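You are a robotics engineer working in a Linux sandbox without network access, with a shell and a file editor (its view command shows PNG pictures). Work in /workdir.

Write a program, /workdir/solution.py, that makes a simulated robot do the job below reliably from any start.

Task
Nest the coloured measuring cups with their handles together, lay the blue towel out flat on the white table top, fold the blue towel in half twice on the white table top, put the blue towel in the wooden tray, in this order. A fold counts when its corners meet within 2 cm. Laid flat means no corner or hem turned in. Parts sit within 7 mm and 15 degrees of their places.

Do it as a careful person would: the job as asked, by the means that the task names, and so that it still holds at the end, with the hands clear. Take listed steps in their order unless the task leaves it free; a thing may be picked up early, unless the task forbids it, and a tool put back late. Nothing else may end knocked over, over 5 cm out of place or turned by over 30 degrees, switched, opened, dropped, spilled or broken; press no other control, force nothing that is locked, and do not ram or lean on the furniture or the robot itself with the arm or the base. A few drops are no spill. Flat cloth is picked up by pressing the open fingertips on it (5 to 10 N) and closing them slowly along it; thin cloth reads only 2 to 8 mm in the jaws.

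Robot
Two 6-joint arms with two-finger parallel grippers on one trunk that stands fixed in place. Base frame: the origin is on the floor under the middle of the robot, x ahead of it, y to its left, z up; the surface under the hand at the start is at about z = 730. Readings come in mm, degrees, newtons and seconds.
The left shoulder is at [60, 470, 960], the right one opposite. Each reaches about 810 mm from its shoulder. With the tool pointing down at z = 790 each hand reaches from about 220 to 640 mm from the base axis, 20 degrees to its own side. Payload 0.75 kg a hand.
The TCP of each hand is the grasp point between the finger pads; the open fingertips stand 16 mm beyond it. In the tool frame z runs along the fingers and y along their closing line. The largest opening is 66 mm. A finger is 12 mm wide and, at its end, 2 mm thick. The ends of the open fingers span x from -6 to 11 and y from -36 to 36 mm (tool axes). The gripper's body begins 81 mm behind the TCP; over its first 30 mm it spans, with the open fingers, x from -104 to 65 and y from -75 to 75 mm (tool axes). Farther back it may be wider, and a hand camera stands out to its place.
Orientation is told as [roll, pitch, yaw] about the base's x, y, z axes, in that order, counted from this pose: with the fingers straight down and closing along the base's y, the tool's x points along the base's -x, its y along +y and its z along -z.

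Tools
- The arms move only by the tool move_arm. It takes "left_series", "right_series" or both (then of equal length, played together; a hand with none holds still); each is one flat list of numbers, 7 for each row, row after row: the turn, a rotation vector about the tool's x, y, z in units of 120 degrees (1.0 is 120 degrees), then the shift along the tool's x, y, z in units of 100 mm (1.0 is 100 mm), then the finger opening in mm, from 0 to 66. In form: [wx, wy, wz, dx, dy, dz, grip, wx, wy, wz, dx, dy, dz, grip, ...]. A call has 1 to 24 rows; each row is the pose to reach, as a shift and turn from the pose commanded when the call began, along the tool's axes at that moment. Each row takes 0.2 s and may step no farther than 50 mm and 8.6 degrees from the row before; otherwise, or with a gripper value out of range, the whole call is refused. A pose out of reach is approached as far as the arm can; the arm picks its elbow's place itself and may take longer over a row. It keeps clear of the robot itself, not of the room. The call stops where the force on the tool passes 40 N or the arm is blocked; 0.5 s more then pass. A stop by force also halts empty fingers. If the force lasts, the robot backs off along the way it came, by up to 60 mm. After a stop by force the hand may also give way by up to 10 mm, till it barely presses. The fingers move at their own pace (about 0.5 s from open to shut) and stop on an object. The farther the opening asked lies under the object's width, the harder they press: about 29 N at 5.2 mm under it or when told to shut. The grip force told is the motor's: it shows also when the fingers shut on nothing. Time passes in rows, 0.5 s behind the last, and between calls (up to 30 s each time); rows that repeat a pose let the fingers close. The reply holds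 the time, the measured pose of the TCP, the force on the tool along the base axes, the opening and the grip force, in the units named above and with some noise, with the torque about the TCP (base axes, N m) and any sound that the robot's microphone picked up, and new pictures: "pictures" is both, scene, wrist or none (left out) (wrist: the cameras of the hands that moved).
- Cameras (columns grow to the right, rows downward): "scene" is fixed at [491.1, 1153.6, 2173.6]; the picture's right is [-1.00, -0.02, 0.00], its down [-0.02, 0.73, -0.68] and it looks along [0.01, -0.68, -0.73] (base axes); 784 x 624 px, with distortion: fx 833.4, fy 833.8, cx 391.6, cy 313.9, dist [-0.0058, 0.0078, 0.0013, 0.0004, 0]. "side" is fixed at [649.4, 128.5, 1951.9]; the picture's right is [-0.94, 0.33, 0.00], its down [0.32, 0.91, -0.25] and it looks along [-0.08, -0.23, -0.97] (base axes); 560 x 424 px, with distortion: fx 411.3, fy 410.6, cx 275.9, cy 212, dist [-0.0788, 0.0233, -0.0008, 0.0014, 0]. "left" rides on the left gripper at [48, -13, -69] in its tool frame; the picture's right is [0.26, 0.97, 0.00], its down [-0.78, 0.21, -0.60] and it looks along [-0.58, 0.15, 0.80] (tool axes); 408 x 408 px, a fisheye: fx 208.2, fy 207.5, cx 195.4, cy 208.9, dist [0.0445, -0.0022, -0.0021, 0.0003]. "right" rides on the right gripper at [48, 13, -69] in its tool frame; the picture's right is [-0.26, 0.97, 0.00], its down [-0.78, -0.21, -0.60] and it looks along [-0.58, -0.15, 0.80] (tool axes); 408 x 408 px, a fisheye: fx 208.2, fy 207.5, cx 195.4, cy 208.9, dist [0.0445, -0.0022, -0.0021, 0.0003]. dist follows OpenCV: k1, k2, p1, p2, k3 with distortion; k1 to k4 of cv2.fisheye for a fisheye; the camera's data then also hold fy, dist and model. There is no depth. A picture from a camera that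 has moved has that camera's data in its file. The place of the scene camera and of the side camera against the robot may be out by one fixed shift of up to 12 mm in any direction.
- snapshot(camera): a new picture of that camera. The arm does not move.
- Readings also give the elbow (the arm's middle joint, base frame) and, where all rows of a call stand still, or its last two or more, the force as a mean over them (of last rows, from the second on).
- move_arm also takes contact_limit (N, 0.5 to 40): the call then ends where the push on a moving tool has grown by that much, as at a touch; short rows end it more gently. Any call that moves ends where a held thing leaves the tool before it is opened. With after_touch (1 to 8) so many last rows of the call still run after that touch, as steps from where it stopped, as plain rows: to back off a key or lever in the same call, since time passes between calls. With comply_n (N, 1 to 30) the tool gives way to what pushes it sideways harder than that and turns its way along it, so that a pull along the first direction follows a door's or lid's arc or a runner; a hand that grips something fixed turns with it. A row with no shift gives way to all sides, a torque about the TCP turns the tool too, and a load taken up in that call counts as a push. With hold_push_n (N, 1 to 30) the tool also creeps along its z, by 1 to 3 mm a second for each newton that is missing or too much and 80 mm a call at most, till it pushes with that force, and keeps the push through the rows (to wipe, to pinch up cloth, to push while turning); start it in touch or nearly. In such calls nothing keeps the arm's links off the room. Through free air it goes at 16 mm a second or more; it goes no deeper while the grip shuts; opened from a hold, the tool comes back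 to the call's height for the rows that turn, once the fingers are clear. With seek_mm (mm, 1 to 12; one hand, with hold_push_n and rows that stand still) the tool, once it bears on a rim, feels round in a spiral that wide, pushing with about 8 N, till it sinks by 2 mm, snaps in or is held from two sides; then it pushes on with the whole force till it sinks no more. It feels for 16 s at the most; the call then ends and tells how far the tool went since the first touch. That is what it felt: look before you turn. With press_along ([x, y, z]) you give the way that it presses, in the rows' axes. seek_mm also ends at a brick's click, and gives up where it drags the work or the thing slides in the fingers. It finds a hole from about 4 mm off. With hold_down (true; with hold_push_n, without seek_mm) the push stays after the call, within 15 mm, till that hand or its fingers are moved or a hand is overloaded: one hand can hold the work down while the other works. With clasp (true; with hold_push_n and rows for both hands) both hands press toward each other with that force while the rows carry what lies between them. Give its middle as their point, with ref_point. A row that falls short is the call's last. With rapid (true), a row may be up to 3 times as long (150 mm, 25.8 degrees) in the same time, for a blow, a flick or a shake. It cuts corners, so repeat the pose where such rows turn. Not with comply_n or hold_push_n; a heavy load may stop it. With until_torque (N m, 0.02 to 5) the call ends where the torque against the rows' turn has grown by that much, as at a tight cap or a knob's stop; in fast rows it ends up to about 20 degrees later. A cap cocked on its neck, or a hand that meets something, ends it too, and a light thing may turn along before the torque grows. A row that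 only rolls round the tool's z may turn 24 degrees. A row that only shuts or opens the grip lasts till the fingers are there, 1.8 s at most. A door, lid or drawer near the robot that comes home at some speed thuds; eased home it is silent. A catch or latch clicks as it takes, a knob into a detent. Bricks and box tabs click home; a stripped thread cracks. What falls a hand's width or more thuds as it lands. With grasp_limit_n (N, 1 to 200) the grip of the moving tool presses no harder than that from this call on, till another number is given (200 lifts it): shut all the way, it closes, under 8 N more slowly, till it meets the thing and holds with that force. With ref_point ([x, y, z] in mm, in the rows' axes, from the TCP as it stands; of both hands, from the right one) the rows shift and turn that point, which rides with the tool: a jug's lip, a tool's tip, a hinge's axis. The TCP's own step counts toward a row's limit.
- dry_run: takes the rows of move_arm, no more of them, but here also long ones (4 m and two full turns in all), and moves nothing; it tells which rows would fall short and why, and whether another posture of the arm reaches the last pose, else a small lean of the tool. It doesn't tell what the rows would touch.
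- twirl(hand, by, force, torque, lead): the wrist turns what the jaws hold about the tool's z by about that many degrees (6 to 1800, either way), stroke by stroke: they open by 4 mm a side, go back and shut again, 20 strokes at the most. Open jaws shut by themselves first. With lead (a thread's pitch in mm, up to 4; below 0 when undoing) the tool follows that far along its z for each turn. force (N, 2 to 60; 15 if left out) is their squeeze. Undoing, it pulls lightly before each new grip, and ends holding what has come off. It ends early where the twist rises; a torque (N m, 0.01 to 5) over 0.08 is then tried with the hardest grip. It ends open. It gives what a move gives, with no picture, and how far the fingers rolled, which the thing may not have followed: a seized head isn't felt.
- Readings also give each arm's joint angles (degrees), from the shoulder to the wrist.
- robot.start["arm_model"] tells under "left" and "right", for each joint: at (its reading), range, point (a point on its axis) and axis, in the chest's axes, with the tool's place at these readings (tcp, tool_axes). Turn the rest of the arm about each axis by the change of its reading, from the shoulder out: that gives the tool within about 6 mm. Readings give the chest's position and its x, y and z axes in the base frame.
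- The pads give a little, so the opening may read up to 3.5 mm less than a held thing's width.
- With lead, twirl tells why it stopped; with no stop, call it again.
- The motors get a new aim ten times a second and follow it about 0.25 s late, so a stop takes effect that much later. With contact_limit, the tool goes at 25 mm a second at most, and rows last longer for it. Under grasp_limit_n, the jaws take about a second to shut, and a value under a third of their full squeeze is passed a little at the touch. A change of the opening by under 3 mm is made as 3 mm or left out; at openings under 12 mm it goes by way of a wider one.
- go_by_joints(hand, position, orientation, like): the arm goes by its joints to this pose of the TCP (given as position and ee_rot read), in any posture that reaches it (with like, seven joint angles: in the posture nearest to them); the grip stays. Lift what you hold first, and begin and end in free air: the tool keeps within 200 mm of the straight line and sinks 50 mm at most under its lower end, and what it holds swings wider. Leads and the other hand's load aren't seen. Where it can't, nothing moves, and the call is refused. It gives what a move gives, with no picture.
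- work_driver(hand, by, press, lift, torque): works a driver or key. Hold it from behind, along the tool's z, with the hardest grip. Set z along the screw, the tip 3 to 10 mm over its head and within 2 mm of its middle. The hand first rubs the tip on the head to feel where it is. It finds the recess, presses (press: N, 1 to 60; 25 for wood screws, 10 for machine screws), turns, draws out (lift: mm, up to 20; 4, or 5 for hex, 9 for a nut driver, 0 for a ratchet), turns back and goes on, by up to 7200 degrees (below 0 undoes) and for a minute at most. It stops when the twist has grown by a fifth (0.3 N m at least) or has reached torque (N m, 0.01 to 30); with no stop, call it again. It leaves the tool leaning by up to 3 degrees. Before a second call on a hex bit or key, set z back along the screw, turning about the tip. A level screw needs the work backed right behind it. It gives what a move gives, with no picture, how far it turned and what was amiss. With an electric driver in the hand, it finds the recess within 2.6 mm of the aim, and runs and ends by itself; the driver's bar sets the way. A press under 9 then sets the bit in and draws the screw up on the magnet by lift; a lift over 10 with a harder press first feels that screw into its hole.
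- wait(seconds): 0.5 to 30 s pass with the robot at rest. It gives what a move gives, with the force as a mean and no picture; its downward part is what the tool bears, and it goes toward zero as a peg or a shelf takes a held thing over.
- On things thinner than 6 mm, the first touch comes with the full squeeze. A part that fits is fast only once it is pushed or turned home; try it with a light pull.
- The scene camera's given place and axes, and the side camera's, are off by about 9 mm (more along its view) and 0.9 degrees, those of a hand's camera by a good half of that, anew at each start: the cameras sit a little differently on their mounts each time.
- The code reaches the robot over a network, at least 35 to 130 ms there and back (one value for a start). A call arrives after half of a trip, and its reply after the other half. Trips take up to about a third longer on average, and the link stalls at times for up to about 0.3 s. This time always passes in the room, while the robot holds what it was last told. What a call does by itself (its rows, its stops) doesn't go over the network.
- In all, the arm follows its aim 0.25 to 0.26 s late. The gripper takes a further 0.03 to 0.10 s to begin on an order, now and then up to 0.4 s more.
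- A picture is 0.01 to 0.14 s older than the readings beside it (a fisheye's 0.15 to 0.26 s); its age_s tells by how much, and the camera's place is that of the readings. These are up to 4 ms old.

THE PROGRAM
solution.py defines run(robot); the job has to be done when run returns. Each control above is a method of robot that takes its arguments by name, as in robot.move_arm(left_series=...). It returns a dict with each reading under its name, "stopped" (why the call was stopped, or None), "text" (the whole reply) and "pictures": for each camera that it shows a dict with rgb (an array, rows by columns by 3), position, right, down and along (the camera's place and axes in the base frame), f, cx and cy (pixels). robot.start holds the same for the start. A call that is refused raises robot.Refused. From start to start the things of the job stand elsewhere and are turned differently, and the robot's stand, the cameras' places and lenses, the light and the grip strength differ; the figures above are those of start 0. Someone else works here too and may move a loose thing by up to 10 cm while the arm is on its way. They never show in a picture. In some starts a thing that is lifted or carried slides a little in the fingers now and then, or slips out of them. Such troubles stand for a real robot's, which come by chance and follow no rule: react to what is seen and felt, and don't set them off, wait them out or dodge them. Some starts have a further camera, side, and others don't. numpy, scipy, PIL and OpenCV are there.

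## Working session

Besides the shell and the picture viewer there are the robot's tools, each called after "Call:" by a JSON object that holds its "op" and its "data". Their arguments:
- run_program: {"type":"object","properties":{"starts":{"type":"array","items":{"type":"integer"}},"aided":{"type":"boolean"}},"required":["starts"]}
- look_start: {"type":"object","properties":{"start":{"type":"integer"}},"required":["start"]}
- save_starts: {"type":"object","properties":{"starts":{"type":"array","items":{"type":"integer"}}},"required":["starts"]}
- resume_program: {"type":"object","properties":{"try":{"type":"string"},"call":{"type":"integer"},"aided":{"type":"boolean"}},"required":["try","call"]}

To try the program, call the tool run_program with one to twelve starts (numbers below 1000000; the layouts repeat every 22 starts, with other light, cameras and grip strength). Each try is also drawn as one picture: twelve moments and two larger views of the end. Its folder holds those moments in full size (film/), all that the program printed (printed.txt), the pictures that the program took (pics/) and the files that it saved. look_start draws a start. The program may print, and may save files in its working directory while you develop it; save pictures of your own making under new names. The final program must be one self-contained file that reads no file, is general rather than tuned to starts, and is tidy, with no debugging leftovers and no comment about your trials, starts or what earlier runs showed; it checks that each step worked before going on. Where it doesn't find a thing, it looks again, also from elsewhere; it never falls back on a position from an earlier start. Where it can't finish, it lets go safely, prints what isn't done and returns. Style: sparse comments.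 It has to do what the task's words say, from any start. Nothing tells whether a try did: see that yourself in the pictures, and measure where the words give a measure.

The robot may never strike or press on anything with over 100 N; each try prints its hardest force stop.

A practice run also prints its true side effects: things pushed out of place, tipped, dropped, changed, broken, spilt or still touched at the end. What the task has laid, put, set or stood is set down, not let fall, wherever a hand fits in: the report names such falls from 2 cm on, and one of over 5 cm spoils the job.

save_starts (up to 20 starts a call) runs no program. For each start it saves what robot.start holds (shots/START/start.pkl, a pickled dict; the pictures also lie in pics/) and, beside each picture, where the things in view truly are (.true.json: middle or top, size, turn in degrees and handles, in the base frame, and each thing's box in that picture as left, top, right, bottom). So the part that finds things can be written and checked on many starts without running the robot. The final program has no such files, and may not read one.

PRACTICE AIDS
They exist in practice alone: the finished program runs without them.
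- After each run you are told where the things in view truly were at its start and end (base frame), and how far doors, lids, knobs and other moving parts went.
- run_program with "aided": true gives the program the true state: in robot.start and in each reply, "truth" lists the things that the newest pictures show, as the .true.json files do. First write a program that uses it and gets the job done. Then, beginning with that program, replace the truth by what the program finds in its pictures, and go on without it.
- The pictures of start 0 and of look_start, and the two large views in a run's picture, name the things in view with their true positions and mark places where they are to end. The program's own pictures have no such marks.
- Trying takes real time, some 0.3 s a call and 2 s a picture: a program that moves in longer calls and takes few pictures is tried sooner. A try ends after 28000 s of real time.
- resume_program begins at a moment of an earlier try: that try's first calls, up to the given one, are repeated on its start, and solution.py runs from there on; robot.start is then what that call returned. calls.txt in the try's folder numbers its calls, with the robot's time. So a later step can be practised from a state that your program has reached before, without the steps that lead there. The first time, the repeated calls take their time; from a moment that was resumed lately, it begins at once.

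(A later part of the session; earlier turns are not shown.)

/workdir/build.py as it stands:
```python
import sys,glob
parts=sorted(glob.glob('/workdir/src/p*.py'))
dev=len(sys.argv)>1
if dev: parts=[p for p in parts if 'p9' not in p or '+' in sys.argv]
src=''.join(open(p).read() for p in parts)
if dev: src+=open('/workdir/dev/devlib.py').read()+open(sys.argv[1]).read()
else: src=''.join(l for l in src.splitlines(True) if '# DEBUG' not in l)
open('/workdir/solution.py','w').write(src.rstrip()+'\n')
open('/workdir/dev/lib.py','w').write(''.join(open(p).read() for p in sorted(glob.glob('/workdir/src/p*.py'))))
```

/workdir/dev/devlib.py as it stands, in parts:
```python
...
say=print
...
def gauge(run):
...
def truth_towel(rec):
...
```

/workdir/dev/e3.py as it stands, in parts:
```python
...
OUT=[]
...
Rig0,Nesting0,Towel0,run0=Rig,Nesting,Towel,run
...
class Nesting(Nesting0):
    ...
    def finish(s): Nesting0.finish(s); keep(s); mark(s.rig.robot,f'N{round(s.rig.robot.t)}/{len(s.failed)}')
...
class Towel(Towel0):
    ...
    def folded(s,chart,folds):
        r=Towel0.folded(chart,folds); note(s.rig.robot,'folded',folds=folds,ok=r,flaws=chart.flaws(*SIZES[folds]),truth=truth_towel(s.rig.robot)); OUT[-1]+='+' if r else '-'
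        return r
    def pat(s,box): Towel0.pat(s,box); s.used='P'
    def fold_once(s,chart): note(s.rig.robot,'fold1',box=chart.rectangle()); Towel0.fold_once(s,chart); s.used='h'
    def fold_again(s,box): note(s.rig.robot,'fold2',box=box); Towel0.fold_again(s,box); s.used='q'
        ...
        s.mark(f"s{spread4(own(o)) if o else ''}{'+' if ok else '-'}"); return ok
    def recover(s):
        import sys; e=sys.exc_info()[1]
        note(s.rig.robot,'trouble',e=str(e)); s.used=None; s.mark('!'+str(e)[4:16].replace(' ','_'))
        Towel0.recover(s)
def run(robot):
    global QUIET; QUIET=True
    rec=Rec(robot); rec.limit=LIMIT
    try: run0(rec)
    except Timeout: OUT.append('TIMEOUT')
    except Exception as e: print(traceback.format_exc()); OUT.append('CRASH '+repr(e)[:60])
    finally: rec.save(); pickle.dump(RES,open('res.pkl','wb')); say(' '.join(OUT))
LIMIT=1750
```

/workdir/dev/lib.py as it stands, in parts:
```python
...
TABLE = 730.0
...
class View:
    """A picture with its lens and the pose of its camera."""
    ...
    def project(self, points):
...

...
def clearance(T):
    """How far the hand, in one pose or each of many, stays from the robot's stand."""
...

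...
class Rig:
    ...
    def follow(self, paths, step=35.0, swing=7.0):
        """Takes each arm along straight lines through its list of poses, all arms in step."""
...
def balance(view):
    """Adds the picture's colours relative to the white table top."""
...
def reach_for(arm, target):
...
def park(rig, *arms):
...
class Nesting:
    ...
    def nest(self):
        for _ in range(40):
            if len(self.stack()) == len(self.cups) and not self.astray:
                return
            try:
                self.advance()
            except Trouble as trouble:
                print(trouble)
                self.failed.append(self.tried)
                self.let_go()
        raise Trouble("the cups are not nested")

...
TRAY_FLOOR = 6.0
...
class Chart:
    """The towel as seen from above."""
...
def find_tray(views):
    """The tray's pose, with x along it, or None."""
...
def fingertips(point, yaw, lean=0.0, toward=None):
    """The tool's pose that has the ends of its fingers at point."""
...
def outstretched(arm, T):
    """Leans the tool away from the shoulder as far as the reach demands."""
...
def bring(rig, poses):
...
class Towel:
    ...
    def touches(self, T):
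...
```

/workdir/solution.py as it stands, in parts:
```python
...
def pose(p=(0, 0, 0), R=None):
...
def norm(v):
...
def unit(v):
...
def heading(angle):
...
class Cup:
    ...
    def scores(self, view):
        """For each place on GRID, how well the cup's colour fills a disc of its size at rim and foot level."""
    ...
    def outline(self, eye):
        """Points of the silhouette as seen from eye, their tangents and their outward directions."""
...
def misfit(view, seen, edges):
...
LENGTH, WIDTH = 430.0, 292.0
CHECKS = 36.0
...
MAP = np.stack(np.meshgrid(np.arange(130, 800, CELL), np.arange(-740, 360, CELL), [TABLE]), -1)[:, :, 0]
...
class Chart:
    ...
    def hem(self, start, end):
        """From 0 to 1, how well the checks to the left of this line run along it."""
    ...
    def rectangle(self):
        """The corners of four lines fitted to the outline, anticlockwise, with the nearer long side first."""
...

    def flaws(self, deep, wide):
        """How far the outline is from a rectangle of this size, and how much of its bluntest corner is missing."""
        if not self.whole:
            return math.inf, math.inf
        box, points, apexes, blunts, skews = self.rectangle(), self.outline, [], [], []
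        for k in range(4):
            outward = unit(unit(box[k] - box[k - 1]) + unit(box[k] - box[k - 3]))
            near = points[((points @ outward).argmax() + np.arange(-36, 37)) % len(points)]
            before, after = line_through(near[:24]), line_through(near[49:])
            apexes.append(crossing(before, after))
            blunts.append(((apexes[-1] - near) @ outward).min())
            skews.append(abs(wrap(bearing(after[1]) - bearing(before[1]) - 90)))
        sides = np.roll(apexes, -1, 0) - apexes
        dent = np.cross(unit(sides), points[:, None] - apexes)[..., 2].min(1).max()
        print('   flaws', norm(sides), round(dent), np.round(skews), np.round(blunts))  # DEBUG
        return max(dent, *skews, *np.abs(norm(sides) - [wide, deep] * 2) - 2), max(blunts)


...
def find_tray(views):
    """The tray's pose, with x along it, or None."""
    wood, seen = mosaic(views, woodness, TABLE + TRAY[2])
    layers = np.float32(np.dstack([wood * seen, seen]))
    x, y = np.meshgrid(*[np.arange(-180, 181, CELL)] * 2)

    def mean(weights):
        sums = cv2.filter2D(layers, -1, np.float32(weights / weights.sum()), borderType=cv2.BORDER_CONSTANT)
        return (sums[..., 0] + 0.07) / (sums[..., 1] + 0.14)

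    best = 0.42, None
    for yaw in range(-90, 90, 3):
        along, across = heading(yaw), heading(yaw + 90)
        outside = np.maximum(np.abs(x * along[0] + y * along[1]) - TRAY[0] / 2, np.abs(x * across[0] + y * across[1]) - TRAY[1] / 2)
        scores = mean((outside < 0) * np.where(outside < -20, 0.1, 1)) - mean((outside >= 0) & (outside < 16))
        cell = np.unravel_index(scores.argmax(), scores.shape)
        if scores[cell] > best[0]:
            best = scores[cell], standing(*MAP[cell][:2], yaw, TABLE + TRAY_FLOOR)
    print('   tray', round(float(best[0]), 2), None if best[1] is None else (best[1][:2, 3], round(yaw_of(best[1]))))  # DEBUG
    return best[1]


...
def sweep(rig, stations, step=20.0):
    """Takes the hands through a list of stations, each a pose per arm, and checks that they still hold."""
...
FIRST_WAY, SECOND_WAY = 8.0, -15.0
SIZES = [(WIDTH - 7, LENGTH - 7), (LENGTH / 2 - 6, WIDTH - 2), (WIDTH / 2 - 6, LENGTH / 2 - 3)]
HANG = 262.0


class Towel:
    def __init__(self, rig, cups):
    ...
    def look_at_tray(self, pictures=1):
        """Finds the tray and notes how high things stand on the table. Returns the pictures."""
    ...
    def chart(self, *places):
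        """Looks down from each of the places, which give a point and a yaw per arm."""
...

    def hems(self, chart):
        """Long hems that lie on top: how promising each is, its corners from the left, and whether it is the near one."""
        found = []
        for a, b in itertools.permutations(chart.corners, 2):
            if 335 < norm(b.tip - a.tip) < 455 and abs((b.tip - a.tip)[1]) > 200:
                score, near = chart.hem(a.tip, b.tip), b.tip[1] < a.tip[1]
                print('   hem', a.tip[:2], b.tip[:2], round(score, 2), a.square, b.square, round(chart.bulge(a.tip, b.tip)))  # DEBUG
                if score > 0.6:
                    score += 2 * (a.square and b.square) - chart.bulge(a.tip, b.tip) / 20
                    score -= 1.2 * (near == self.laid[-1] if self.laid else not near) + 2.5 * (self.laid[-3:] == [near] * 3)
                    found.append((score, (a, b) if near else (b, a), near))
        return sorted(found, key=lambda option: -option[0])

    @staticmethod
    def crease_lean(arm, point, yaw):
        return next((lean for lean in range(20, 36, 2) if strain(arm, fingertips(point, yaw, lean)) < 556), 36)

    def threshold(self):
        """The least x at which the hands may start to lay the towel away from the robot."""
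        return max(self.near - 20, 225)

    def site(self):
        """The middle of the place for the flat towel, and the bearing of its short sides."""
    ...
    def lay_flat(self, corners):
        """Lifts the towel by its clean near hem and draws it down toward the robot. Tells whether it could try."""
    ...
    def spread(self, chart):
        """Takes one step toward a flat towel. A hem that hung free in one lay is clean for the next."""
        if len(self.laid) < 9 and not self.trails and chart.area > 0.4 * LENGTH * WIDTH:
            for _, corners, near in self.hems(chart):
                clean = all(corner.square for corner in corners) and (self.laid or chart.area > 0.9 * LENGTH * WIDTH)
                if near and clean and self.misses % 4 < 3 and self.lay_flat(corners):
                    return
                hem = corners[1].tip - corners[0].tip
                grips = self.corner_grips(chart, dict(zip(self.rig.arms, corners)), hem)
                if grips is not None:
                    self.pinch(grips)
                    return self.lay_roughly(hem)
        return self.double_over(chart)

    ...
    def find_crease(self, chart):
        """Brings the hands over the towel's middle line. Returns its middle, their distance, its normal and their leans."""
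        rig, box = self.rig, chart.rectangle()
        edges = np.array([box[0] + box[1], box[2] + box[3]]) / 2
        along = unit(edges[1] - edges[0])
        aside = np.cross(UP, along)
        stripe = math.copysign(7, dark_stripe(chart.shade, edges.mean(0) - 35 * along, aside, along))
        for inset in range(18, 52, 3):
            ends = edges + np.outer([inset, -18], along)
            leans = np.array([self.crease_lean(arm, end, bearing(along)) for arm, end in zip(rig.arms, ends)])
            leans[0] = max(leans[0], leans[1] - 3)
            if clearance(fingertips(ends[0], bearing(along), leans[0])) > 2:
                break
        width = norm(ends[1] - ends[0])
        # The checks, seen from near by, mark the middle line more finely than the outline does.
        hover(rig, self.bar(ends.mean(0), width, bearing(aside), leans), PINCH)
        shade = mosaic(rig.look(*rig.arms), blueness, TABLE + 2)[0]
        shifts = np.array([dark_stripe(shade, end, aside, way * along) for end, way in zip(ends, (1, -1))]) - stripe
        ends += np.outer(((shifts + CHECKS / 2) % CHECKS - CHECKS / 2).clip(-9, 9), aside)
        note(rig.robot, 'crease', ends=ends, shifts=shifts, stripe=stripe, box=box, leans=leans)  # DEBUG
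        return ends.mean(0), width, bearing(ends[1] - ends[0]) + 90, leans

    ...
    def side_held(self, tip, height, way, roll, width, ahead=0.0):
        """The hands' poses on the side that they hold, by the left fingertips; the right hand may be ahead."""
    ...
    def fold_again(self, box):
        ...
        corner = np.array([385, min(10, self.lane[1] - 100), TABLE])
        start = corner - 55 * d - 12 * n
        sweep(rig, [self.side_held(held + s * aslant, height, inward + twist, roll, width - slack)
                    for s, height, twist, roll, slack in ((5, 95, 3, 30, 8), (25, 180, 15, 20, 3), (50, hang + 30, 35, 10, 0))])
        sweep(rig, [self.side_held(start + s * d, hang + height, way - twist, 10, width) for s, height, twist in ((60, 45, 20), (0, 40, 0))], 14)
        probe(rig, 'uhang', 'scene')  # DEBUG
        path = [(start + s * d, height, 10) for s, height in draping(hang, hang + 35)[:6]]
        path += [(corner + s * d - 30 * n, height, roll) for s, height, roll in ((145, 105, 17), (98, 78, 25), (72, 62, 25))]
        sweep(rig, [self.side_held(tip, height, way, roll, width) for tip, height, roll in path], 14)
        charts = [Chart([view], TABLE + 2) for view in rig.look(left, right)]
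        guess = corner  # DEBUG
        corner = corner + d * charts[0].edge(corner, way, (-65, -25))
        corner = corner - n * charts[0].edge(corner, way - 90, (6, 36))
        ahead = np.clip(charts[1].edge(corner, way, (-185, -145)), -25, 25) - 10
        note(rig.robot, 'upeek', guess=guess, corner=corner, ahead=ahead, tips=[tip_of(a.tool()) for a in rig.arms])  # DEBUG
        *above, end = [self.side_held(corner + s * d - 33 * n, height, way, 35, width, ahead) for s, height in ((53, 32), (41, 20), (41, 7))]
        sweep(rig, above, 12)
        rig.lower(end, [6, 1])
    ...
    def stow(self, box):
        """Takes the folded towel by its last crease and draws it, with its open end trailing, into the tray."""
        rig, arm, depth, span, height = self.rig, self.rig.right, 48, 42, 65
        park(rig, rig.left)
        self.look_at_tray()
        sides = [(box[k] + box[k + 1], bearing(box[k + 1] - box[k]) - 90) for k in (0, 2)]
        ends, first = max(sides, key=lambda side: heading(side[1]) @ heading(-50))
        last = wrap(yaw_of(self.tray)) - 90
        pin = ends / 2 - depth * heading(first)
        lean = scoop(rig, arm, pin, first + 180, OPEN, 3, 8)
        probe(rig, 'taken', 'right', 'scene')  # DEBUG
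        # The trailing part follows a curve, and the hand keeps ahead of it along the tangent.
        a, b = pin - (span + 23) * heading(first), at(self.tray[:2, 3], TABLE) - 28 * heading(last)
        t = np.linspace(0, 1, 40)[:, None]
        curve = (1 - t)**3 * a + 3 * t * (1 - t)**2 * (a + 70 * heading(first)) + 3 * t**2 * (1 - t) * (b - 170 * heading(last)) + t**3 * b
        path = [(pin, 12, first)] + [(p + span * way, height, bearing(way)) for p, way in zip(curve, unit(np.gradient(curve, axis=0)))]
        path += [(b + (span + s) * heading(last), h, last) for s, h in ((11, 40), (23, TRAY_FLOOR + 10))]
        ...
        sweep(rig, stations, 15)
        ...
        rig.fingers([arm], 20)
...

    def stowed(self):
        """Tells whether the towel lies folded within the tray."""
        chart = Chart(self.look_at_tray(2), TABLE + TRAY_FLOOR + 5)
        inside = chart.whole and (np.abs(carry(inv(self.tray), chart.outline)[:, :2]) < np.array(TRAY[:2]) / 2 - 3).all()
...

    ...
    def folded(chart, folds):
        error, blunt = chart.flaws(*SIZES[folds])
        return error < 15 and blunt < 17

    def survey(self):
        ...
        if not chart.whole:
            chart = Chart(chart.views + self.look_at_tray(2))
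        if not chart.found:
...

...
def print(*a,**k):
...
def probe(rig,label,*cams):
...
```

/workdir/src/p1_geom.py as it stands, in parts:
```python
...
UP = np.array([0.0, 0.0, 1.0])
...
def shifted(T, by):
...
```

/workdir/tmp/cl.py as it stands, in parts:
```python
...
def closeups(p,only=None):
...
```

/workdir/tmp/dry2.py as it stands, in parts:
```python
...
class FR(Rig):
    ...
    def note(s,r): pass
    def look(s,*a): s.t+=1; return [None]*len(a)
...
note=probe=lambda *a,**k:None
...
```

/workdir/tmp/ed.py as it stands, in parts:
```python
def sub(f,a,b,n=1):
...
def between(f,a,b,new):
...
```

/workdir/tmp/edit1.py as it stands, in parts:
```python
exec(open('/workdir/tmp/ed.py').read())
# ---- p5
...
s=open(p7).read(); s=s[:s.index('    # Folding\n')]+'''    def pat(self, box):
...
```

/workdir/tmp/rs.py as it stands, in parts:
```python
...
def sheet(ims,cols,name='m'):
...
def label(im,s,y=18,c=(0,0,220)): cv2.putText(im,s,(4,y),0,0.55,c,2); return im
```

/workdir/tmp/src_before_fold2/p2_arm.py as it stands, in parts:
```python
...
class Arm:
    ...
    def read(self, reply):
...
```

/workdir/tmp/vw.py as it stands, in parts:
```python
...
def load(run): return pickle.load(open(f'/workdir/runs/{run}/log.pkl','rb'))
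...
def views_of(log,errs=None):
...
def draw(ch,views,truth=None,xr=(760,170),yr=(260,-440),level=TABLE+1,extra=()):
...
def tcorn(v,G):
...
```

```bash
cd /workdir; cp -r src src_073; cat > tmp/e_a.py <<'E'
exec(open('/workdir/tmp/ed.py').read())
# hems: alternate, and call a hem clean only if it is whole
between(p7,'    def hems(self, chart):','    @staticmethod\n    def crease_lean','''    def hems(self, chart):
        """Long hems that lie on top: how promising each is, its corners from the left, and whether it is near and clean."""
        found = []
        for a, b in itertools.permutations(chart.corners, 2):
            length = norm(b.tip - a.tip)
            if 335 < length < 455 and abs((b.tip - a.tip)[1]) > 200:
                score, bulge, near = chart.hem(a.tip, b.tip), chart.bulge(a.tip, b.tip), b.tip[1] < a.tip[1]
                print('   hem', a.tip[:2], b.tip[:2], round(score, 2), a.square, b.square, round(bulge))  # DEBUG
                if score > 0.6:
                    clean = a.square and b.square and length > 402 and bulge < 13 + len(self.laid)
                    score += a.square + b.square + clean - bulge / 20 + near * (not self.laid)
                    if self.laid[-1:] == [near]:
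                        score -= 1.5 if near and self.laid[-2:] != [True] * 2 else 5
                    found.append((score, (a, b) if near else (b, a), near and clean))
        return sorted(found, key=lambda option: -option[0])

''')
sub(p7,'''            for _, corners, near in self.hems(chart):
                clean = all(corner.square for corner in corners) and (self.laid or chart.area > 0.9 * LENGTH * WIDTH)
                if near and clean and self.misses % 4 < 3 and self.lay_flat(corners):
''','''            for _, corners, clean in self.hems(chart):
                if clean and (self.laid or chart.area > 0.8 * LENGTH * WIDTH) and self.misses % 4 < 3 and self.lay_flat(corners):
''')
# folded shapes are judged by the fitted rectangle
sub(p5,'''    def flaws(self, deep, wide):
        """How far the outline is from a rectangle of this size, and how much of its bluntest corner is missing."""''','''    def misfit(self, deep, wide):
        """How far the outline is from a rectangle of this size, on the whole."""
        if not self.whole:
            return math.inf
        box = self.rectangle()
        sides = np.roll(box, -1, 0) - box
        dents = np.cross(unit(sides), self.outline[:, None] - box)[..., 2].min(1)
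        slant = (norm(box[0] - box[2]) - norm(box[1] - box[3])) / 2
        print('   misfit', norm(sides), round(dents.max()), round(dents.min()), round(slant))  # DEBUG
        return np.abs(np.r_[1.3 * dents, norm(sides) - [wide, deep] * 2, slant]).max()

    def flaws(self, deep, wide):
        """The like, judged corner by corner, and how much of the bluntest corner is missing."""''')
sub(p7,'''        error, blunt = chart.flaws(*SIZES[folds])
        return error < 15 and blunt < 17
''','''        return chart.misfit(*SIZES[folds]) < 15 + 3 * (folds - 1)
''')
sub(p7,'(LENGTH / 2 - 6, WIDTH - 2), (WIDTH / 2 - 6, LENGTH / 2 - 3)]','(LENGTH / 2 - 7, WIDTH - 3), (WIDTH / 2 - 2, LENGTH / 2 - 7)]')
# the tray only counts near a camera
sub(p5,'''    best = 0.42, None
''','''    near = np.min([norm((MAP - view.pose[:3, 3])[..., :2]) for view in views], 0) < 330
    best = 0.42, None
''')
sub(p5,'cell = np.unravel_index(scores.argmax(), scores.shape)','cell = np.unravel_index((scores * near).argmax(), scores.shape)')
# skew of the first crease
sub(p7,"ends += np.outer(((shifts + CHECKS / 2) % CHECKS - CHECKS / 2).clip(-9, 9), aside)","ends += np.outer(((shifts + CHECKS / 2) % CHECKS - CHECKS / 2).clip(-9, 9) + [-SKEW, SKEW], aside)")
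sub(p7,"HANG = 262.0\n","HANG = 262.0\n# The first crease is set slightly askew, since the second fold shifts the layers the other way.\nSKEW = 2.5\n")
sub(p7,"- 28 * heading(last)","- 21 * heading(last)")
sub(p7,'''        sweep(rig, [self.side_held(tip, height, way, roll, width) for tip, height, roll in path], 14)
''','''        sweep(rig, [self.side_held(tip, height, way, roll, width) for tip, height, roll in path[:4]], 14)  # DEBUG
        probe(rig, 'uland', 'scene')  # DEBUG
        sweep(rig, [self.side_held(tip, height, way, roll, width) for tip, height, roll in path[4:6]], 14)  # DEBUG
        probe(rig, 'umid', 'scene'); path = path[6:]  # DEBUG
        sweep(rig, [self.side_held(tip, height, way, roll, width) for tip, height, roll in path], 14)
''')
E
python3 tmp/e_a.py; cat tmp/ed.py; python3 build.py dev/e3.py + && grep -n "def hems" -A22 solution.py | head -30; cat src/p2_arm.py | sed -n 120,263p
```

```text
def sub(f,a,b,n=1):
    s=open(f).read(); assert s.count(a)>=1,(f,a); open(f,'w').write(s.replace(a,b) if n==0 else s.replace(a,b,n))
def between(f,a,b,new):
    s=open(f).read(); i=s.index(a); j=s.index(b,i) if b else len(s); open(f,'w').write(s[:i]+new+s[j:])
p1,p2,p3,p4,p5,p6,p7=['/workdir/src/'+n+'.py' for n in 'p1_geom p2_arm p3_sight p4_cups p5_cloth p6_hands p7_towel'.split()]
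1847:    def hems(self, chart):
1848-        """Long hems that lie on top: how promising each is, its corners from the left, and whether it is near and clean."""
1849-        found = []
1850-        for a, b in itertools.permutations(chart.corners, 2):
1851-            length = norm(b.tip - a.tip)
1852-            if 335 < length < 455 and abs((b.tip - a.tip)[1]) > 200:
1853-                score, bulge, near = chart.hem(a.tip, b.tip), chart.bulge(a.tip, b.tip), b.tip[1] < a.tip[1]
1854-                print('   hem', a.tip[:2], b.tip[:2], round(score, 2), a.square, b.square, round(bulge))  # DEBUG
1855-                if score > 0.6:
1856-                    clean = a.square and b.square and length > 402 and bulge < 13 + len(self.laid)
1857-                    score += a.square + b.square + clean - bulge / 20 + near * (not self.laid)
1858-                    if self.laid[-1:] == [near]:
1859-                        score -= 1.5 if near and self.laid[-2:] != [True] * 2 else 5
1860-                    found.append((score, (a, b) if near else (b, a), near and clean))
1861-        return sorted(found, key=lambda option: -option[0])
1862-
1863-    @staticmethod
1864-    def crease_lean(arm, point, yaw):
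1865-        return next((lean for lean in range(20, 36, 2) if strain(arm, fingertips(point, yaw, lean)) < 556), 36)
1866-
1867-    def threshold(self):
1868-        """The least x at which the hands may start to lay the towel away from the robot."""
1869-        return max(self.near - 20, 225)
    def camera(self, q, errors=None):
        errors = self.errors if errors is None else errors
        return self.base(errors) @ self.forward(q + errors[:6]) @ self.mount @ nudge(errors[6:12])

    def lag(self, q, way):
        """How far each joint stays off its aim when it moves the given way (-1 to 1)."""
        T = self.forward(q)
        reach = norm((T[:3, 3] - 200 * T[:3, 2] - self.shoulder)[:2])
        rising = np.array([-0.15, 0.35, -0.1, -0.13, -0.25, -0.2])
        falling = np.array([0.15, 0.0052 * reach, 0.85, 0.13, 0.25, 0.2])
        return (rising + falling) / 2 + way * (rising - falling) / 2

    def aims(self, goals, push=0.0):
        """Joint aims that make the soft joints follow these goals, pressing down with push newtons."""
        aims = []
        for q in goals:
            step = q - self.goal
            self.way = np.where(np.abs(step) > 0.02, np.sign(step), self.way)
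            self.goal = q
            torque = -push * np.degrees(self.forward(q, True)[1][2])
            aims.append(q - self.lag(q, self.way) + torque / STIFFNESS)
        return aims


class Rig:
    """Moves the arms in the true frame and takes their pictures."""

    def __init__(self, robot):
        self.robot = robot
        self.left, self.right = self.arms = [Arm(name, robot.start) for name in ("left", "right")]
        self.stopped = None

    def note(self, reply):
        for arm in self.arms:
            arm.read(reply)
        self.stopped = reply["stopped"] or ("out of reach" if "out of reach" in reply["text"] else None)

    def command(self, arm, aim):
        """Goes by the joints; unlike rows, this does not depend on what was commanded before."""
        T = arm.forward(aim)
        angles = Rotation.from_matrix(T[:3, :3] @ DOWN).as_euler("xyz", degrees=True)
        try:
            self.note(self.robot.go_by_joints(hand=arm.name, position=T[:3, 3].tolist(), orientation=angles.tolist(),
                                              like=np.insert(aim, 2, 0).tolist()))
        except self.robot.Refused as refusal:
            self.stopped = str(refusal)
        arm.aim = arm.q.copy() if self.stopped else aim

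    def jump(self, arm, q):
        self.command(arm, arm.aims([q])[0])
        self.check_stop([arm])

    def check_stop(self, arms):
        """After a stop the arms are told to stay where they are."""
        reason = self.stopped
        if reason:
            for arm in arms:
                arm.goal, arm.way = arm.q.copy(), np.zeros(6)
                self.command(arm, arm.aims([arm.goal])[0])
            raise Trouble(f"move stopped: {reason}")

    def send(self, aims, grips=None, landed=False, **options):
        """Plays joint aims, given per arm as lists of equal length, with an opening for each.

        Cloth that buckles between fingers on the table counts as lost now and then; landed plays on through that.
        """
        arms, rows = list(aims), []
        last = {arm: arm.aim for arm in arms}
        for k in range(len(aims[arms[0]])):
            steps = [gap(arm.forward(last[arm]), arm.forward(aims[arm][k])) for arm in arms]
            parts = max(1, *(math.ceil(max(d / 46, a / 8)) for d, a in steps))
            for s in np.arange(1, parts + 1) / parts:
                rows.append({arm: (last[arm] + s * (aims[arm][k] - last[arm]),
                                   grips[arm][k] if grips and arm in grips else arm.grip) for arm in arms})
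            last = {arm: aims[arm][k] for arm in arms}
        while rows:
            series, played = {}, 24
            for arm in arms:
                origin, numbers = inv(arm.forward(arm.aim)), []
                for row in rows[:played]:
                    arm.aim, arm.grip = row[arm]
                    T = origin @ arm.forward(arm.aim)
                    numbers += [*turn_of(T[:3, :3]) / 120, *T[:3, 3] / 100, arm.grip]
                series[arm.name + "_series"] = [float(x) for x in numbers]
            self.note(self.robot.move_arm(**series, **options))
            lost = landed and re.search(r"row (\d+).*left the tool", self.stopped or "")
            if lost:
                played = int(lost[1])
                for arm in arms:
                    self.command(arm, rows[played - 1][arm][0])
            else:
                self.check_stop(arms)
            rows = rows[played:]

    def follow(self, paths, step=35.0, swing=7.0):
        """Takes each arm along straight lines through its list of poses, all arms in step."""
        goals = {arm: [arm.goal] for arm in paths}
        last = {arm: arm.wanted() for arm in paths}
        for targets in zip(*paths.values()):
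            targets = dict(zip(paths, targets))
            gaps = [gap(last[arm], T) for arm, T in targets.items()]
            count = max(1, *(math.ceil(max(d / step, a / swing)) for d, a in gaps))
            for arm, T in targets.items():
                for s in np.arange(1, count + 1) / count:
                    q = arm.solve(blend(last[arm], T, s), goals[arm][-1])
                    if q is None:
                        raise Trouble(f"the {arm.name} hand cannot reach {T[:3, 3].round()}")
                    goals[arm].append(q)
            last = targets
        self.send({arm: arm.aims(qs[1:]) for arm, qs in goals.items()})

    def move(self, arm, *targets, **pace):
        self.follow({arm: targets}, **pace)

    def travel(self, goals):
        """Takes each arm to its joint angles along a straight line in joint space."""
        count = 1
        for arm, q in goals.items():
            arm.offset[:2] = 0
            poses = [arm.forward(arm.goal + s * (q - arm.goal)) for s in np.linspace(0, 1, 9)]
            d, a = np.max([gap(A, B) for A, B in zip(poses, poses[1:])], 0) * 8
            count = max(count, math.ceil(d / 42), math.ceil(a / 7.5))
        shares = np.arange(1, count + 1) / count
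        self.send({arm: arm.aims([arm.goal + s * (q - arm.goal) for s in shares]) for arm, q in goals.items()})

    def lower(self, targets, heights, step=4.0):
        """Descends in stages to these heights over the targets; the first stage has to end in free air."""
        for stage, height in enumerate(heights):
            for arm in targets if stage else ():
                arm.trim(height=stage == 1)
            self.follow({arm: [shifted(T, UP * height)] for arm, T in targets.items()}, step=step)

    def fingers(self, arms, opening, step=OPEN):
        rows = max(1, int(min(abs(arm.grip - opening) for arm in arms) / step))
        grips = {arm: np.linspace(arm.grip, opening, rows + 1)[1:] for arm in arms}
        self.send({arm: [arm.aim] * rows for arm in arms}, grips)

    def look(self, *arms):
        """Pictures from the hands at rest, with their cameras' true poses."""
        self.note(self.robot.wait(seconds=0.5))
        views = [View(self.robot.snapshot(camera=arm.name)["pictures"][arm.name]) for arm in arms]
        for view, arm in zip(views, arms):
            view.arm, view.q, view.opening, view.pose = arm, arm.q.copy(), arm.width, arm.camera(arm.q)
        return [balance(view) for view in views]
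```

```bash
cd /workdir; cat > tmp/e_b.py <<'E'
exec(open('/workdir/tmp/ed.py').read())
sub(p7,"+ [-SKEW, SKEW], aside)","+ SKEW, aside)")
sub(p7,"SKEW = 2.5\n","SKEW = -1.5, 3.5\n")
sub(p7,'''            except Trouble as trouble:
                print(trouble)
                self.recover()
''','''            except MISHAPS as trouble:
                print(trouble)
                self.recover()
''')
f='/workdir/dev/e3.py'
sub(f,"flaws=chart.flaws(*SIZES[folds]),truth=truth_towel(s.rig.robot)); OUT[-1]+='+' if r else '-'\n","""flaws=chart.misfit(*SIZES[folds]),box=chart.whole and chart.rectangle(),truth=truth_towel(s.rig.robot)); OUT[-1]+='+' if r else '-'
        if folds==2 and chart.whole and chart.misfit(*SIZES[2])<30: s.closeups(chart)
""")
sub(f,"    def pat(s,box)","""    def closeups(s,chart):
        box=chart.rectangle(); rig=s.rig; intray=box[0,1]<-380; arm=rig.right if intray else rig.left
        corner=max(box,key=lambda c:c[0]+c[1]) if intray else box[0]
        try:
            for yaw in ((0,90) if intray else (0,-90)):
                T=outstretched(arm,fingertips(corner-45*heading(yaw)+UP*(85 if intray else 60),yaw))
                if clearance(T)>0 and not s.touches(T) and reach_for(arm,T) is not None:
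                    bring(rig,{arm:shifted(T,UP*60)}); rig.follow({arm:[T]}); rig.look(arm); note(rig.robot,'closeup',yaw=yaw,corner=corner,intray=intray); rig.follow({arm:[shifted(T,UP*60)]})
        except Trouble as e: print('closeup',e)
    def __init__(s,*a):
        Towel0.__init__(s,*a); s.rig.robot.towel=s
    def pat(s,box)""")
sub(f,"note(s.rig.robot,'fold1',box=chart.rectangle()); Towel0.fold_once(s,chart)","global SKEW; SKEW=random.Random(os.urandom(4)).choice([(-1.5,3.5),(-3,5.5)]); OUT.append('k%d'%SKEW[1]); note(s.rig.robot,'fold1',box=chart.rectangle(),skew=SKEW); Towel0.fold_once(s,chart)")
sub(f,"    try: run0(rec)\n","""    try:
        run0(rec); OUT.append('END%d'%rec.t)
        while rec.t<LIMIT-420 and hasattr(rec.__dict__.get('towel'),'rig'): rec.towel.finish(); park(rec.rig,*rec.rig.arms); OUT.append('END%d'%rec.t)
""")
sub(f,"    def recover(s):\n        import sys; e=sys.exc_info()[1]\n","    def recover(s):\n        import sys; e=sys.exc_info()[1]\n        if not isinstance(e,Trouble): print(traceback.format_exc())\n")
sub(f,"LIMIT=1750","LIMIT=1450")
E
python3 tmp/e_b.py; grep -n "class Trouble" -B3 -A4 src/*.py; sed -n 1,30p src/p1_geom.py; cat tmp/dry2.py | head -60
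```

```text
src/p1_geom.py-19-OPEN = 66.0
src/p1_geom.py-20-
src/p1_geom.py-21-
src/p1_geom.py:22:class Trouble(Exception):
src/p1_geom.py-23-    """A step did not work out."""
src/p1_geom.py-24-
src/p1_geom.py-25-
src/p1_geom.py-26-# ---------------------------------------------------------------- geometry
"""Nest the measuring cups, spread the towel, fold it twice and put it in the tray.

Lengths are in mm, angles in degrees, poses are 4x4 matrices in the base frame.
"""
import contextlib
import itertools
import math
import re

import cv2
import numpy as np
from scipy.ndimage import binary_fill_holes, maximum_filter1d
from scipy.spatial.transform import Rotation

TABLE = 730.0
UP = np.array([0.0, 0.0, 1.0])
DOWN = np.diag([-1.0, 1.0, -1.0])
TIP = 14.5
OPEN = 66.0


class Trouble(Exception):
    """A step did not work out."""


# ---------------------------------------------------------------- geometry

def pose(p=(0, 0, 0), R=None):
    T = np.eye(4)
    T[:3, 3] = p
exec(open('/workdir/tmp/vw.py').read())
log=load('025_start0'); base=[r for n,k,r in log if 'left_width' in r][-1]
from scipy.spatial import ConvexHull
from scipy.optimize import nnls
PARTS=[np.vstack([finger_points(50,-1),finger_points(50,1)])[[0,1,2,3,44,45,46,47,48,49,50,51,92,93,94,95]],np.array([[x,y,z] for x in (35,68) for y in (-32,32) for z in (-58,-100)],float),
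  np.array([[x,side*y,z] for x,y in ((-104,10),(-60,45),(0,75),(35,55),(65,10)) for side in (-1,1) for z in (-81,-111)],float),np.array([45*heading(a)+UP*z for a in range(0,360,45) for z in (-111,-230)])]
def hulld(A,B):
    M=np.vstack([np.c_[A.T,-B.T],1e3*np.r_[np.ones(len(A)),np.zeros(len(B))],1e3*np.r_[np.zeros(len(A)),np.ones(len(B))]]); M[:3]-=np.outer(A.mean(0),np.r_[np.ones(len(A)),-np.ones(len(B))])
    return nnls(M,np.r_[0,0,0,1e3,1e3])[1]
def apart(A,B):
    if min(norm(carry(A,(0,0,z))-carry(B,(0,0,z))) for z in (0,-100,-200))>330: return 120
    return min(hulld(carry(A,a),carry(B,b)) for a in PARTS for b in PARTS)
def cupgap(T,cups):
    P=carry(T,HAND); return round(min(np.maximum(norm((P-p)[:,:2])-r,P[:,2]-c.foot-c.height).min() for c in cups for p,r in zip(*c.footprint())))
class FR(Rig):
    def __init__(s):
        s.arms=[mkarm(a) for a in copy.deepcopy(log[-1][2]['arms'])]; s.left,s.right=s.arms; s.left.offset=np.zeros(3); s.right.offset=np.zeros(3); s.stopped=None; s.robot=s; s.t=0; s.close={}; s.gap={}
    def wait(s,seconds): s.t+=seconds
    def note(s,r): pass
    def look(s,*a): s.t+=1; return [None]*len(a)
    def send(s,aims,grips=None,landed=False,**k):
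        for arm,qs in aims.items():
            Q=np.array([arm.aim]+list(qs)); st=np.abs(np.diff(Q,axis=0)).max()
            for q in qs:
                T=arm.tool(q); w=T[:3,3]-200*T[:3,2]
                if clearance(T)<0 or (w[0]<165 and w[2]<1050 and abs(w[1])<380) or q[4]<12 or st>14 or arm.room(q)<1 or (s.tw.heights is not None and s.tw.touches(T) and s.label!='stow') or (arm is s.right and w[1]<s.tw.tray[1,3]-150): print('     !',s.label,arm.name,'tip',tip_of(T).round(),'wrist',w.round(),'q',q.round(),'step',round(st),'touch',s.tw.touches(T)); break
            s.gap[s.label]=min(s.gap.get(s.label,99),*[cupgap(arm.tool(q),s.tw.cups) for q in qs])
            arm.aim=qs[-1]; arm.q=arm.goal.copy()
            if grips and arm in grips: arm.grip=grips[arm][-1]
            arm.width=max(arm.grip,3); arm.squeeze=8
        s.t+=0.7+0.2*len(qs)
        d=min(apart(*[a.tool(aims[a][k] if a in aims else a.q) for a in s.arms]) for k in range(len(qs))); s.close[s.label]=min(s.close.get(s.label,999),round(d))
class C:
    def __init__(s,p,inw,sq=True): s.tip=s.apex=at(p,TABLE); s.inward=inw; s.square=sq; s.blunt=2; s.angle=90

class FC:
    mask=np.ones(MAP.shape[:2],np.uint8); corners=[]; views=[]; shade=None
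    def bites(s,c,o): return [(c.tip+11*heading(c.inward+45*k)+30*heading(c.inward-45*k),c.inward+45*k) for k in (1,-1)]
    def hem(s,a,b): return 0.9
    def edge(s,*a): return 0
    def rectangle(s): return s.box
note=probe=lambda *a,**k:None
QUIET=False; _p=say
def print(*a,**k): (a and str(a[0]).startswith('     !')) and _p(*a)
mosaic=lambda *a:(None,None); dark_stripe=lambda *a:6.5
def rect(m,ang,across,along):
    d,n=heading(ang),heading(ang+90); return np.array([m-across/2*d+along/2*n,m-across/2*d-along/2*n,m+across/2*d-along/2*n,m+across/2*d+along/2*n])
ALL='all' in sys.argv
cases=[(255,(420,240),(555,-499,-3)),(205,(410,280),(493,-441,8)),(255,(410,180),(458,-545,1)),(255,(520,180),(458,-545,1)),(155,(450,230),(431,-489,11)),(205,(410,280),(369,-520,5)),(205,(410,280),(484,-560,-6))]
for near,nest,tray in cases:
    rig=FR(); cups=[Cup(*k) for k in CUP_KINDS]
    for i,c in enumerate(cups): c.foot=TABLE+4*i; c.pose=standing(*nest,30,c.foot)
    tw_=Towel(rig,cups); rig.tw=tw_; tw_.near=near; tw_.tray=standing(*tray,736); find_tray=lambda v:standing(*tray,736); rig.label='tray'
    tw_.look_at_tray(); S=tw_.site(); _p('==',near,nest,tray,'mid',tw_.middle,'site',S); out=[]
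    ch=FC(); Chart=lambda v,*a:ch
    def do(label,f):
        rig.label='scan'; tw_.scan(); rig.label=label; t=rig.t
        try: r=f(); out.append(f"{label}:{round(rig.t-t)}"+('' if r in (None,True) else 'NO'))
        except Trouble as e: _p('  ',label,'TROUBLE',e)
    y=tw_.middle
```

```bash
cd /workdir; python3 - <<'E'
exec(open('/workdir/tmp/ed.py').read())
sub(p1,'''    """A step did not work out."""
''','''    """A step did not work out."""


# An odd picture can upset a fit, which counts like any other failed step.
MISHAPS = Trouble, ValueError, IndexError, cv2.error
''')
E
python3 build.py dev/e3.py + && timeout 500 python3 tmp/dry2.py 2>&1 | tail -12 | cut -c1-260; cat > tmp/h2.py <<'E'
exec(open('/workdir/tmp/rs.py').read())
for r,calls in (('073_start76',(781,829)),('073_start69',(900,))):
    log=load(r); VV=views_of(log)
    for c in calls:
        ch=Chart([balance(v) for v in VV if v.j<=c][-4:]); say(r,c,[round(ch.misfit(*SIZES[k])) for k in (1,2)])
log=load('073_start76'); VV=[balance(v) for v in views_of(log) if 848<v.j<=862]
for n in range(1,len(VV)+1): find_tray(VV[:n])
ch=Chart(VV[:2],TABLE+TRAY_FLOOR+5); say(ch.misfit(*SIZES[2]))
E
python3 tmp/h2.py
```

```text
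     ! near left tip [422.  97. 747.] wrist [491. 108. 950.] q [ 39.  58.  56.  17.  77. -66.] step 5 touch True
   rough1:32 rough2:34 near:33 far:0NO views:10 pat:16 fold1:30 fold2:66 stow:34
   apart {'scan': 41, 'fold1': 37, 'fold2': 9} cups {'rough1': 7, 'rough2': 13, 'near': 8, 'views': 23, 'fold2': 7}
== 155 (450, 230) (431, -489, 11) mid -89.0 site (array([420., -75., 730.]), -4)
   rough1:34 rough2:31 near:34 far:32 views:10 pat:16 fold1:30 fold2:66 stow:34
   apart {'scan': 35, 'fold1': 26, 'fold2': 10} cups {'rough1': 9, 'rough2': 37, 'near': 8, 'far': 16, 'views': 33, 'pat': 19}
== 205 (410, 280) (369, -520, 5) mid -87.0 site (array([420., -75., 730.]), -4)
   rough1:34 rough2:34 near:34 far:32 views:10 pat:16 fold1:30 fold2:66 stow:35
   apart {'scan': 35, 'fold1': 26, 'fold2': 10} cups {'near': 28}
== 205 (410, 280) (484, -560, -6) mid -90.0 site (array([420., -75., 730.]), -4)
   rough1:34 rough2:34 near:34 far:32 views:10 pat:16 fold1:30 fold2:66 stow:34
   apart {'scan': 35, 'fold1': 27, 'fold2': 10} cups {'near': 28}
   misfit [286.  213.6 283.7 213. ] 3 -2 -3
   misfit [286.  213.6 283.7 213. ] 3 -2 -3
073_start76 781 [6, 78]
   misfit [209.3 144.  212.7 153.8] 6 -3 3
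   misfit [209.3 144.  212.7 153.8] 6 -3 3
073_start76 829 [80, 10]
   misfit [284.4 200.  292.7 210.3] 6 -7 0
   misfit [284.4 200.  292.7 210.3] 6 -7 0
073_start69 900 [9, 85]
   tray 0.54 (array([ 466., -546.]), -6)
   tray 0.53 (array([ 470., -546.]), -6)
   tray 0.53 (array([ 468., -546.]), -6)
   tray 0.53 (array([ 468., -544.]), -6)
inf
```

```bash
cd /workdir; cat > tmp/h2.py <<'E'
exec(open('/workdir/tmp/rs.py').read())
log=load('073_start76'); VV=[balance(v) for v in views_of(log) if 848<v.j<=862]; G=gauge('073_start76'); ims=[]
for n in range(1,5):
    ch=Chart(VV[:n],TABLE+TRAY_FLOOR+5); say(n,ch.whole,ch.misfit(*SIZES[2])); ims.append(draw(ch,VV[:n],tcorn(VV[-1],G),xr=(660,280),yr=(-380,-720),level=TABLE+11))
sheet(ims,4)
E
python3 tmp/h2.py
```

```text
1 False inf
2 False inf
   misfit [203.7 157.5 210.  143.5] 12 -4 5
3 True 15.230749348223567
   misfit [203.9 158.1 208.1 142.4] 12 -5 5
4 True 16.111137136494484
```

View /workdir/tmp/m.png

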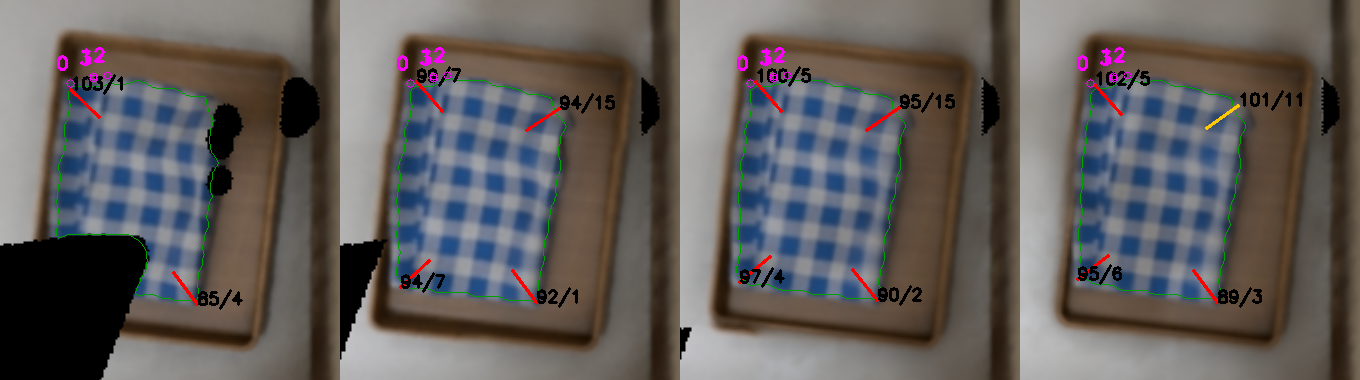

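```bash
cd /workdir; python3 - <<'E'
exec(open('/workdir/tmp/ed.py').read())
sub(p7,"- 21 * heading(last)","- 6 * heading(last)")
sub(p7,"Chart(self.look_at_tray(2), TABLE + TRAY_FLOOR + 5)","Chart(self.look_at_tray(3), TABLE + TRAY_FLOOR + 5)")
sub(p7,"Chart(chart.views + self.look_at_tray(2))","Chart(chart.views + self.look_at_tray(3))")
E
python3 build.py dev/e3.py + && timeout 500 python3 tmp/dry2.py 2>&1 | grep -E "stow|TROUBLE" | cut -c1-200; python3 -m pyflakes solution.py 2>/dev/null | head
```

```text
     ! stow right tip [ 562. -582.  809.] wrist [ 549. -651. 1011.] q [-22.  44.  71.  24.  69. -29.] step 3 touch False
   rough1:34 rough2:34 near:34 far:32 views:10 pat:16 fold1:30 fold2:66 stow:33
     ! stow right tip [ 515. -522.  813.] wrist [ 517. -591. 1016.] q [-16.  35.  87.  24.  64. -36.] step 3 touch False
   rough1:34 rough2:31 near:34 far:32 views:10 pat:13 fold1:31 fold2:66 stow:33
     ! stow right tip [ 469. -629.  802.] wrist [ 464. -697. 1006.] q [-31.  35.  90.  23.  64. -43.] step 2 touch False
   rough1:34 rough2:34 near:34 far:35 views:10 pat:16 fold1:30 fold2:66 stow:34
     ! stow right tip [ 469. -629.  802.] wrist [ 464. -697. 1006.] q [-31.  35.  90.  23.  64. -43.] step 2 touch False
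   rough1:32 rough2:34 near:33 far:0NO views:10 pat:16 fold1:30 fold2:66 stow:34
     ! stow right tip [ 455. -572.  828.] wrist [ 462. -639. 1031.] q [-24.  28.  97.  22.  65. -46.] step 2 touch False
   rough1:34 rough2:31 near:34 far:32 views:10 pat:16 fold1:30 fold2:66 stow:34
     ! stow right tip [ 385. -604.  796.] wrist [ 386. -672.  999.] q [-33.  24. 112.  23.  55. -53.] step 2 touch False
   rough1:34 rough2:34 near:34 far:32 views:10 pat:16 fold1:30 fold2:66 stow:35
     ! stow right tip [ 486. -644.  804.] wrist [ 471. -711. 1007.] q [-32.  37.  86.  24.  64. -38.] step 3 touch False
   rough1:34 rough2:34 near:34 far:32 views:10 pat:16 fold1:30 fold2:66 stow:36
```

```bash
cd /workdir; python3 - <<'E'
import cv2,glob,numpy as np
ims=[]
for s in range(22):
    f=sorted(glob.glob(f'shots/{s}/pics/*scene.png'))[0]; im=cv2.imread(f); im=cv2.resize(im[60:460,100:684],(292,200),interpolation=cv2.INTER_AREA); cv2.putText(im,str(s),(4,18),0,0.6,(0,0,255),2); ims.append(im)
ims+=[ims[0]*0]*3
cv2.imwrite('tmp/m.png',np.vstack([np.hstack(ims[i:i+5]) for i in range(0,25,5)]))
E
```

```text
(no output)
```

View /workdir/tmp/m.png

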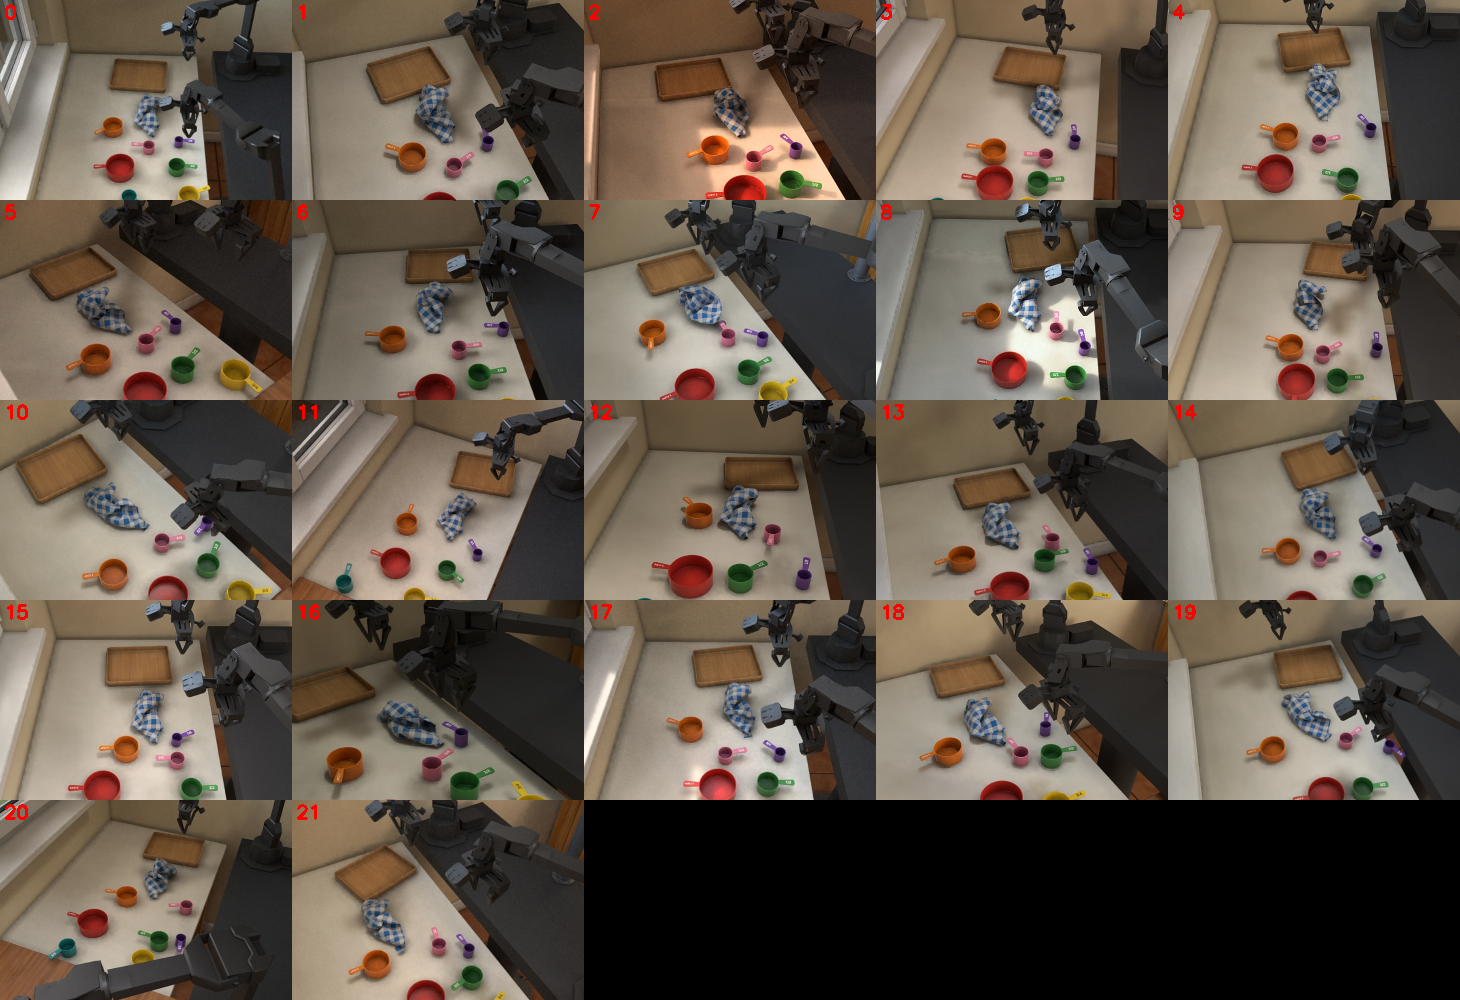

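```bash
cd /workdir; cat > tmp/w1.py <<'E'
exec(open('/workdir/tmp/rs.py').read())
import json
ims=[]
for s in (0,3,4,13,15,17,2,9):
    st=pickle.load(open(f'/workdir/shots/{s}/start.pkl','rb')); p=st['pictures']['scene']; v=View(p)
    P=np.eye(4); P[:3,0],P[:3,1],P[:3,2],P[:3,3]=p['right'],p['down'],p['along'],p['position']; v.pose=P
    im=np.ascontiguousarray(cv2.resize(p['rgb'][...,::-1],None,fx=2,fy=2)); im=np.uint8((im*1.6).clip(0,255))
    t=json.load(open(glob.glob(f'/workdir/shots/{s}/pics/*scene.true.json')[0])); t=t['things'] if isinstance(t,dict) else t
    say(s,[(o['centre'],o.get('yaw')) for o in t if 'tray' in o['name']])
    for y,c in((-650,(0,0,255)),(-700,(0,255,0)),(-750,(255,0,0)),(-800,(0,255,255))):
        for z,xs in((0,(-100,300)),(730,(500,700))):
            u=v.project(np.array([[x,y,z] for x in xs],float))*2; cv2.line(im,tuple(u[0].astype(int)),tuple(u[1].astype(int)),c,1)
    u=(v.project(np.array([350,-700,500.]))*2).astype(int); im=np.pad(im,((400,400),(400,400),(0,0)))[u[1]+400-220:u[1]+400+220,u[0]+400-200:u[0]+400+200]
    ims.append(label(np.ascontiguousarray(im),str(s)))
sheet(ims,4)
E
python3 tmp/w1.py
```

```text
Traceback (most recent call last):
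  File "/workdir/tmp/w1.py", line 9, in <module>
    say(s,[(o['centre'],o.get('yaw')) for o in t if 'tray' in o['name']])
            ~^^^^^^^^^^
KeyError: 'centre'
```

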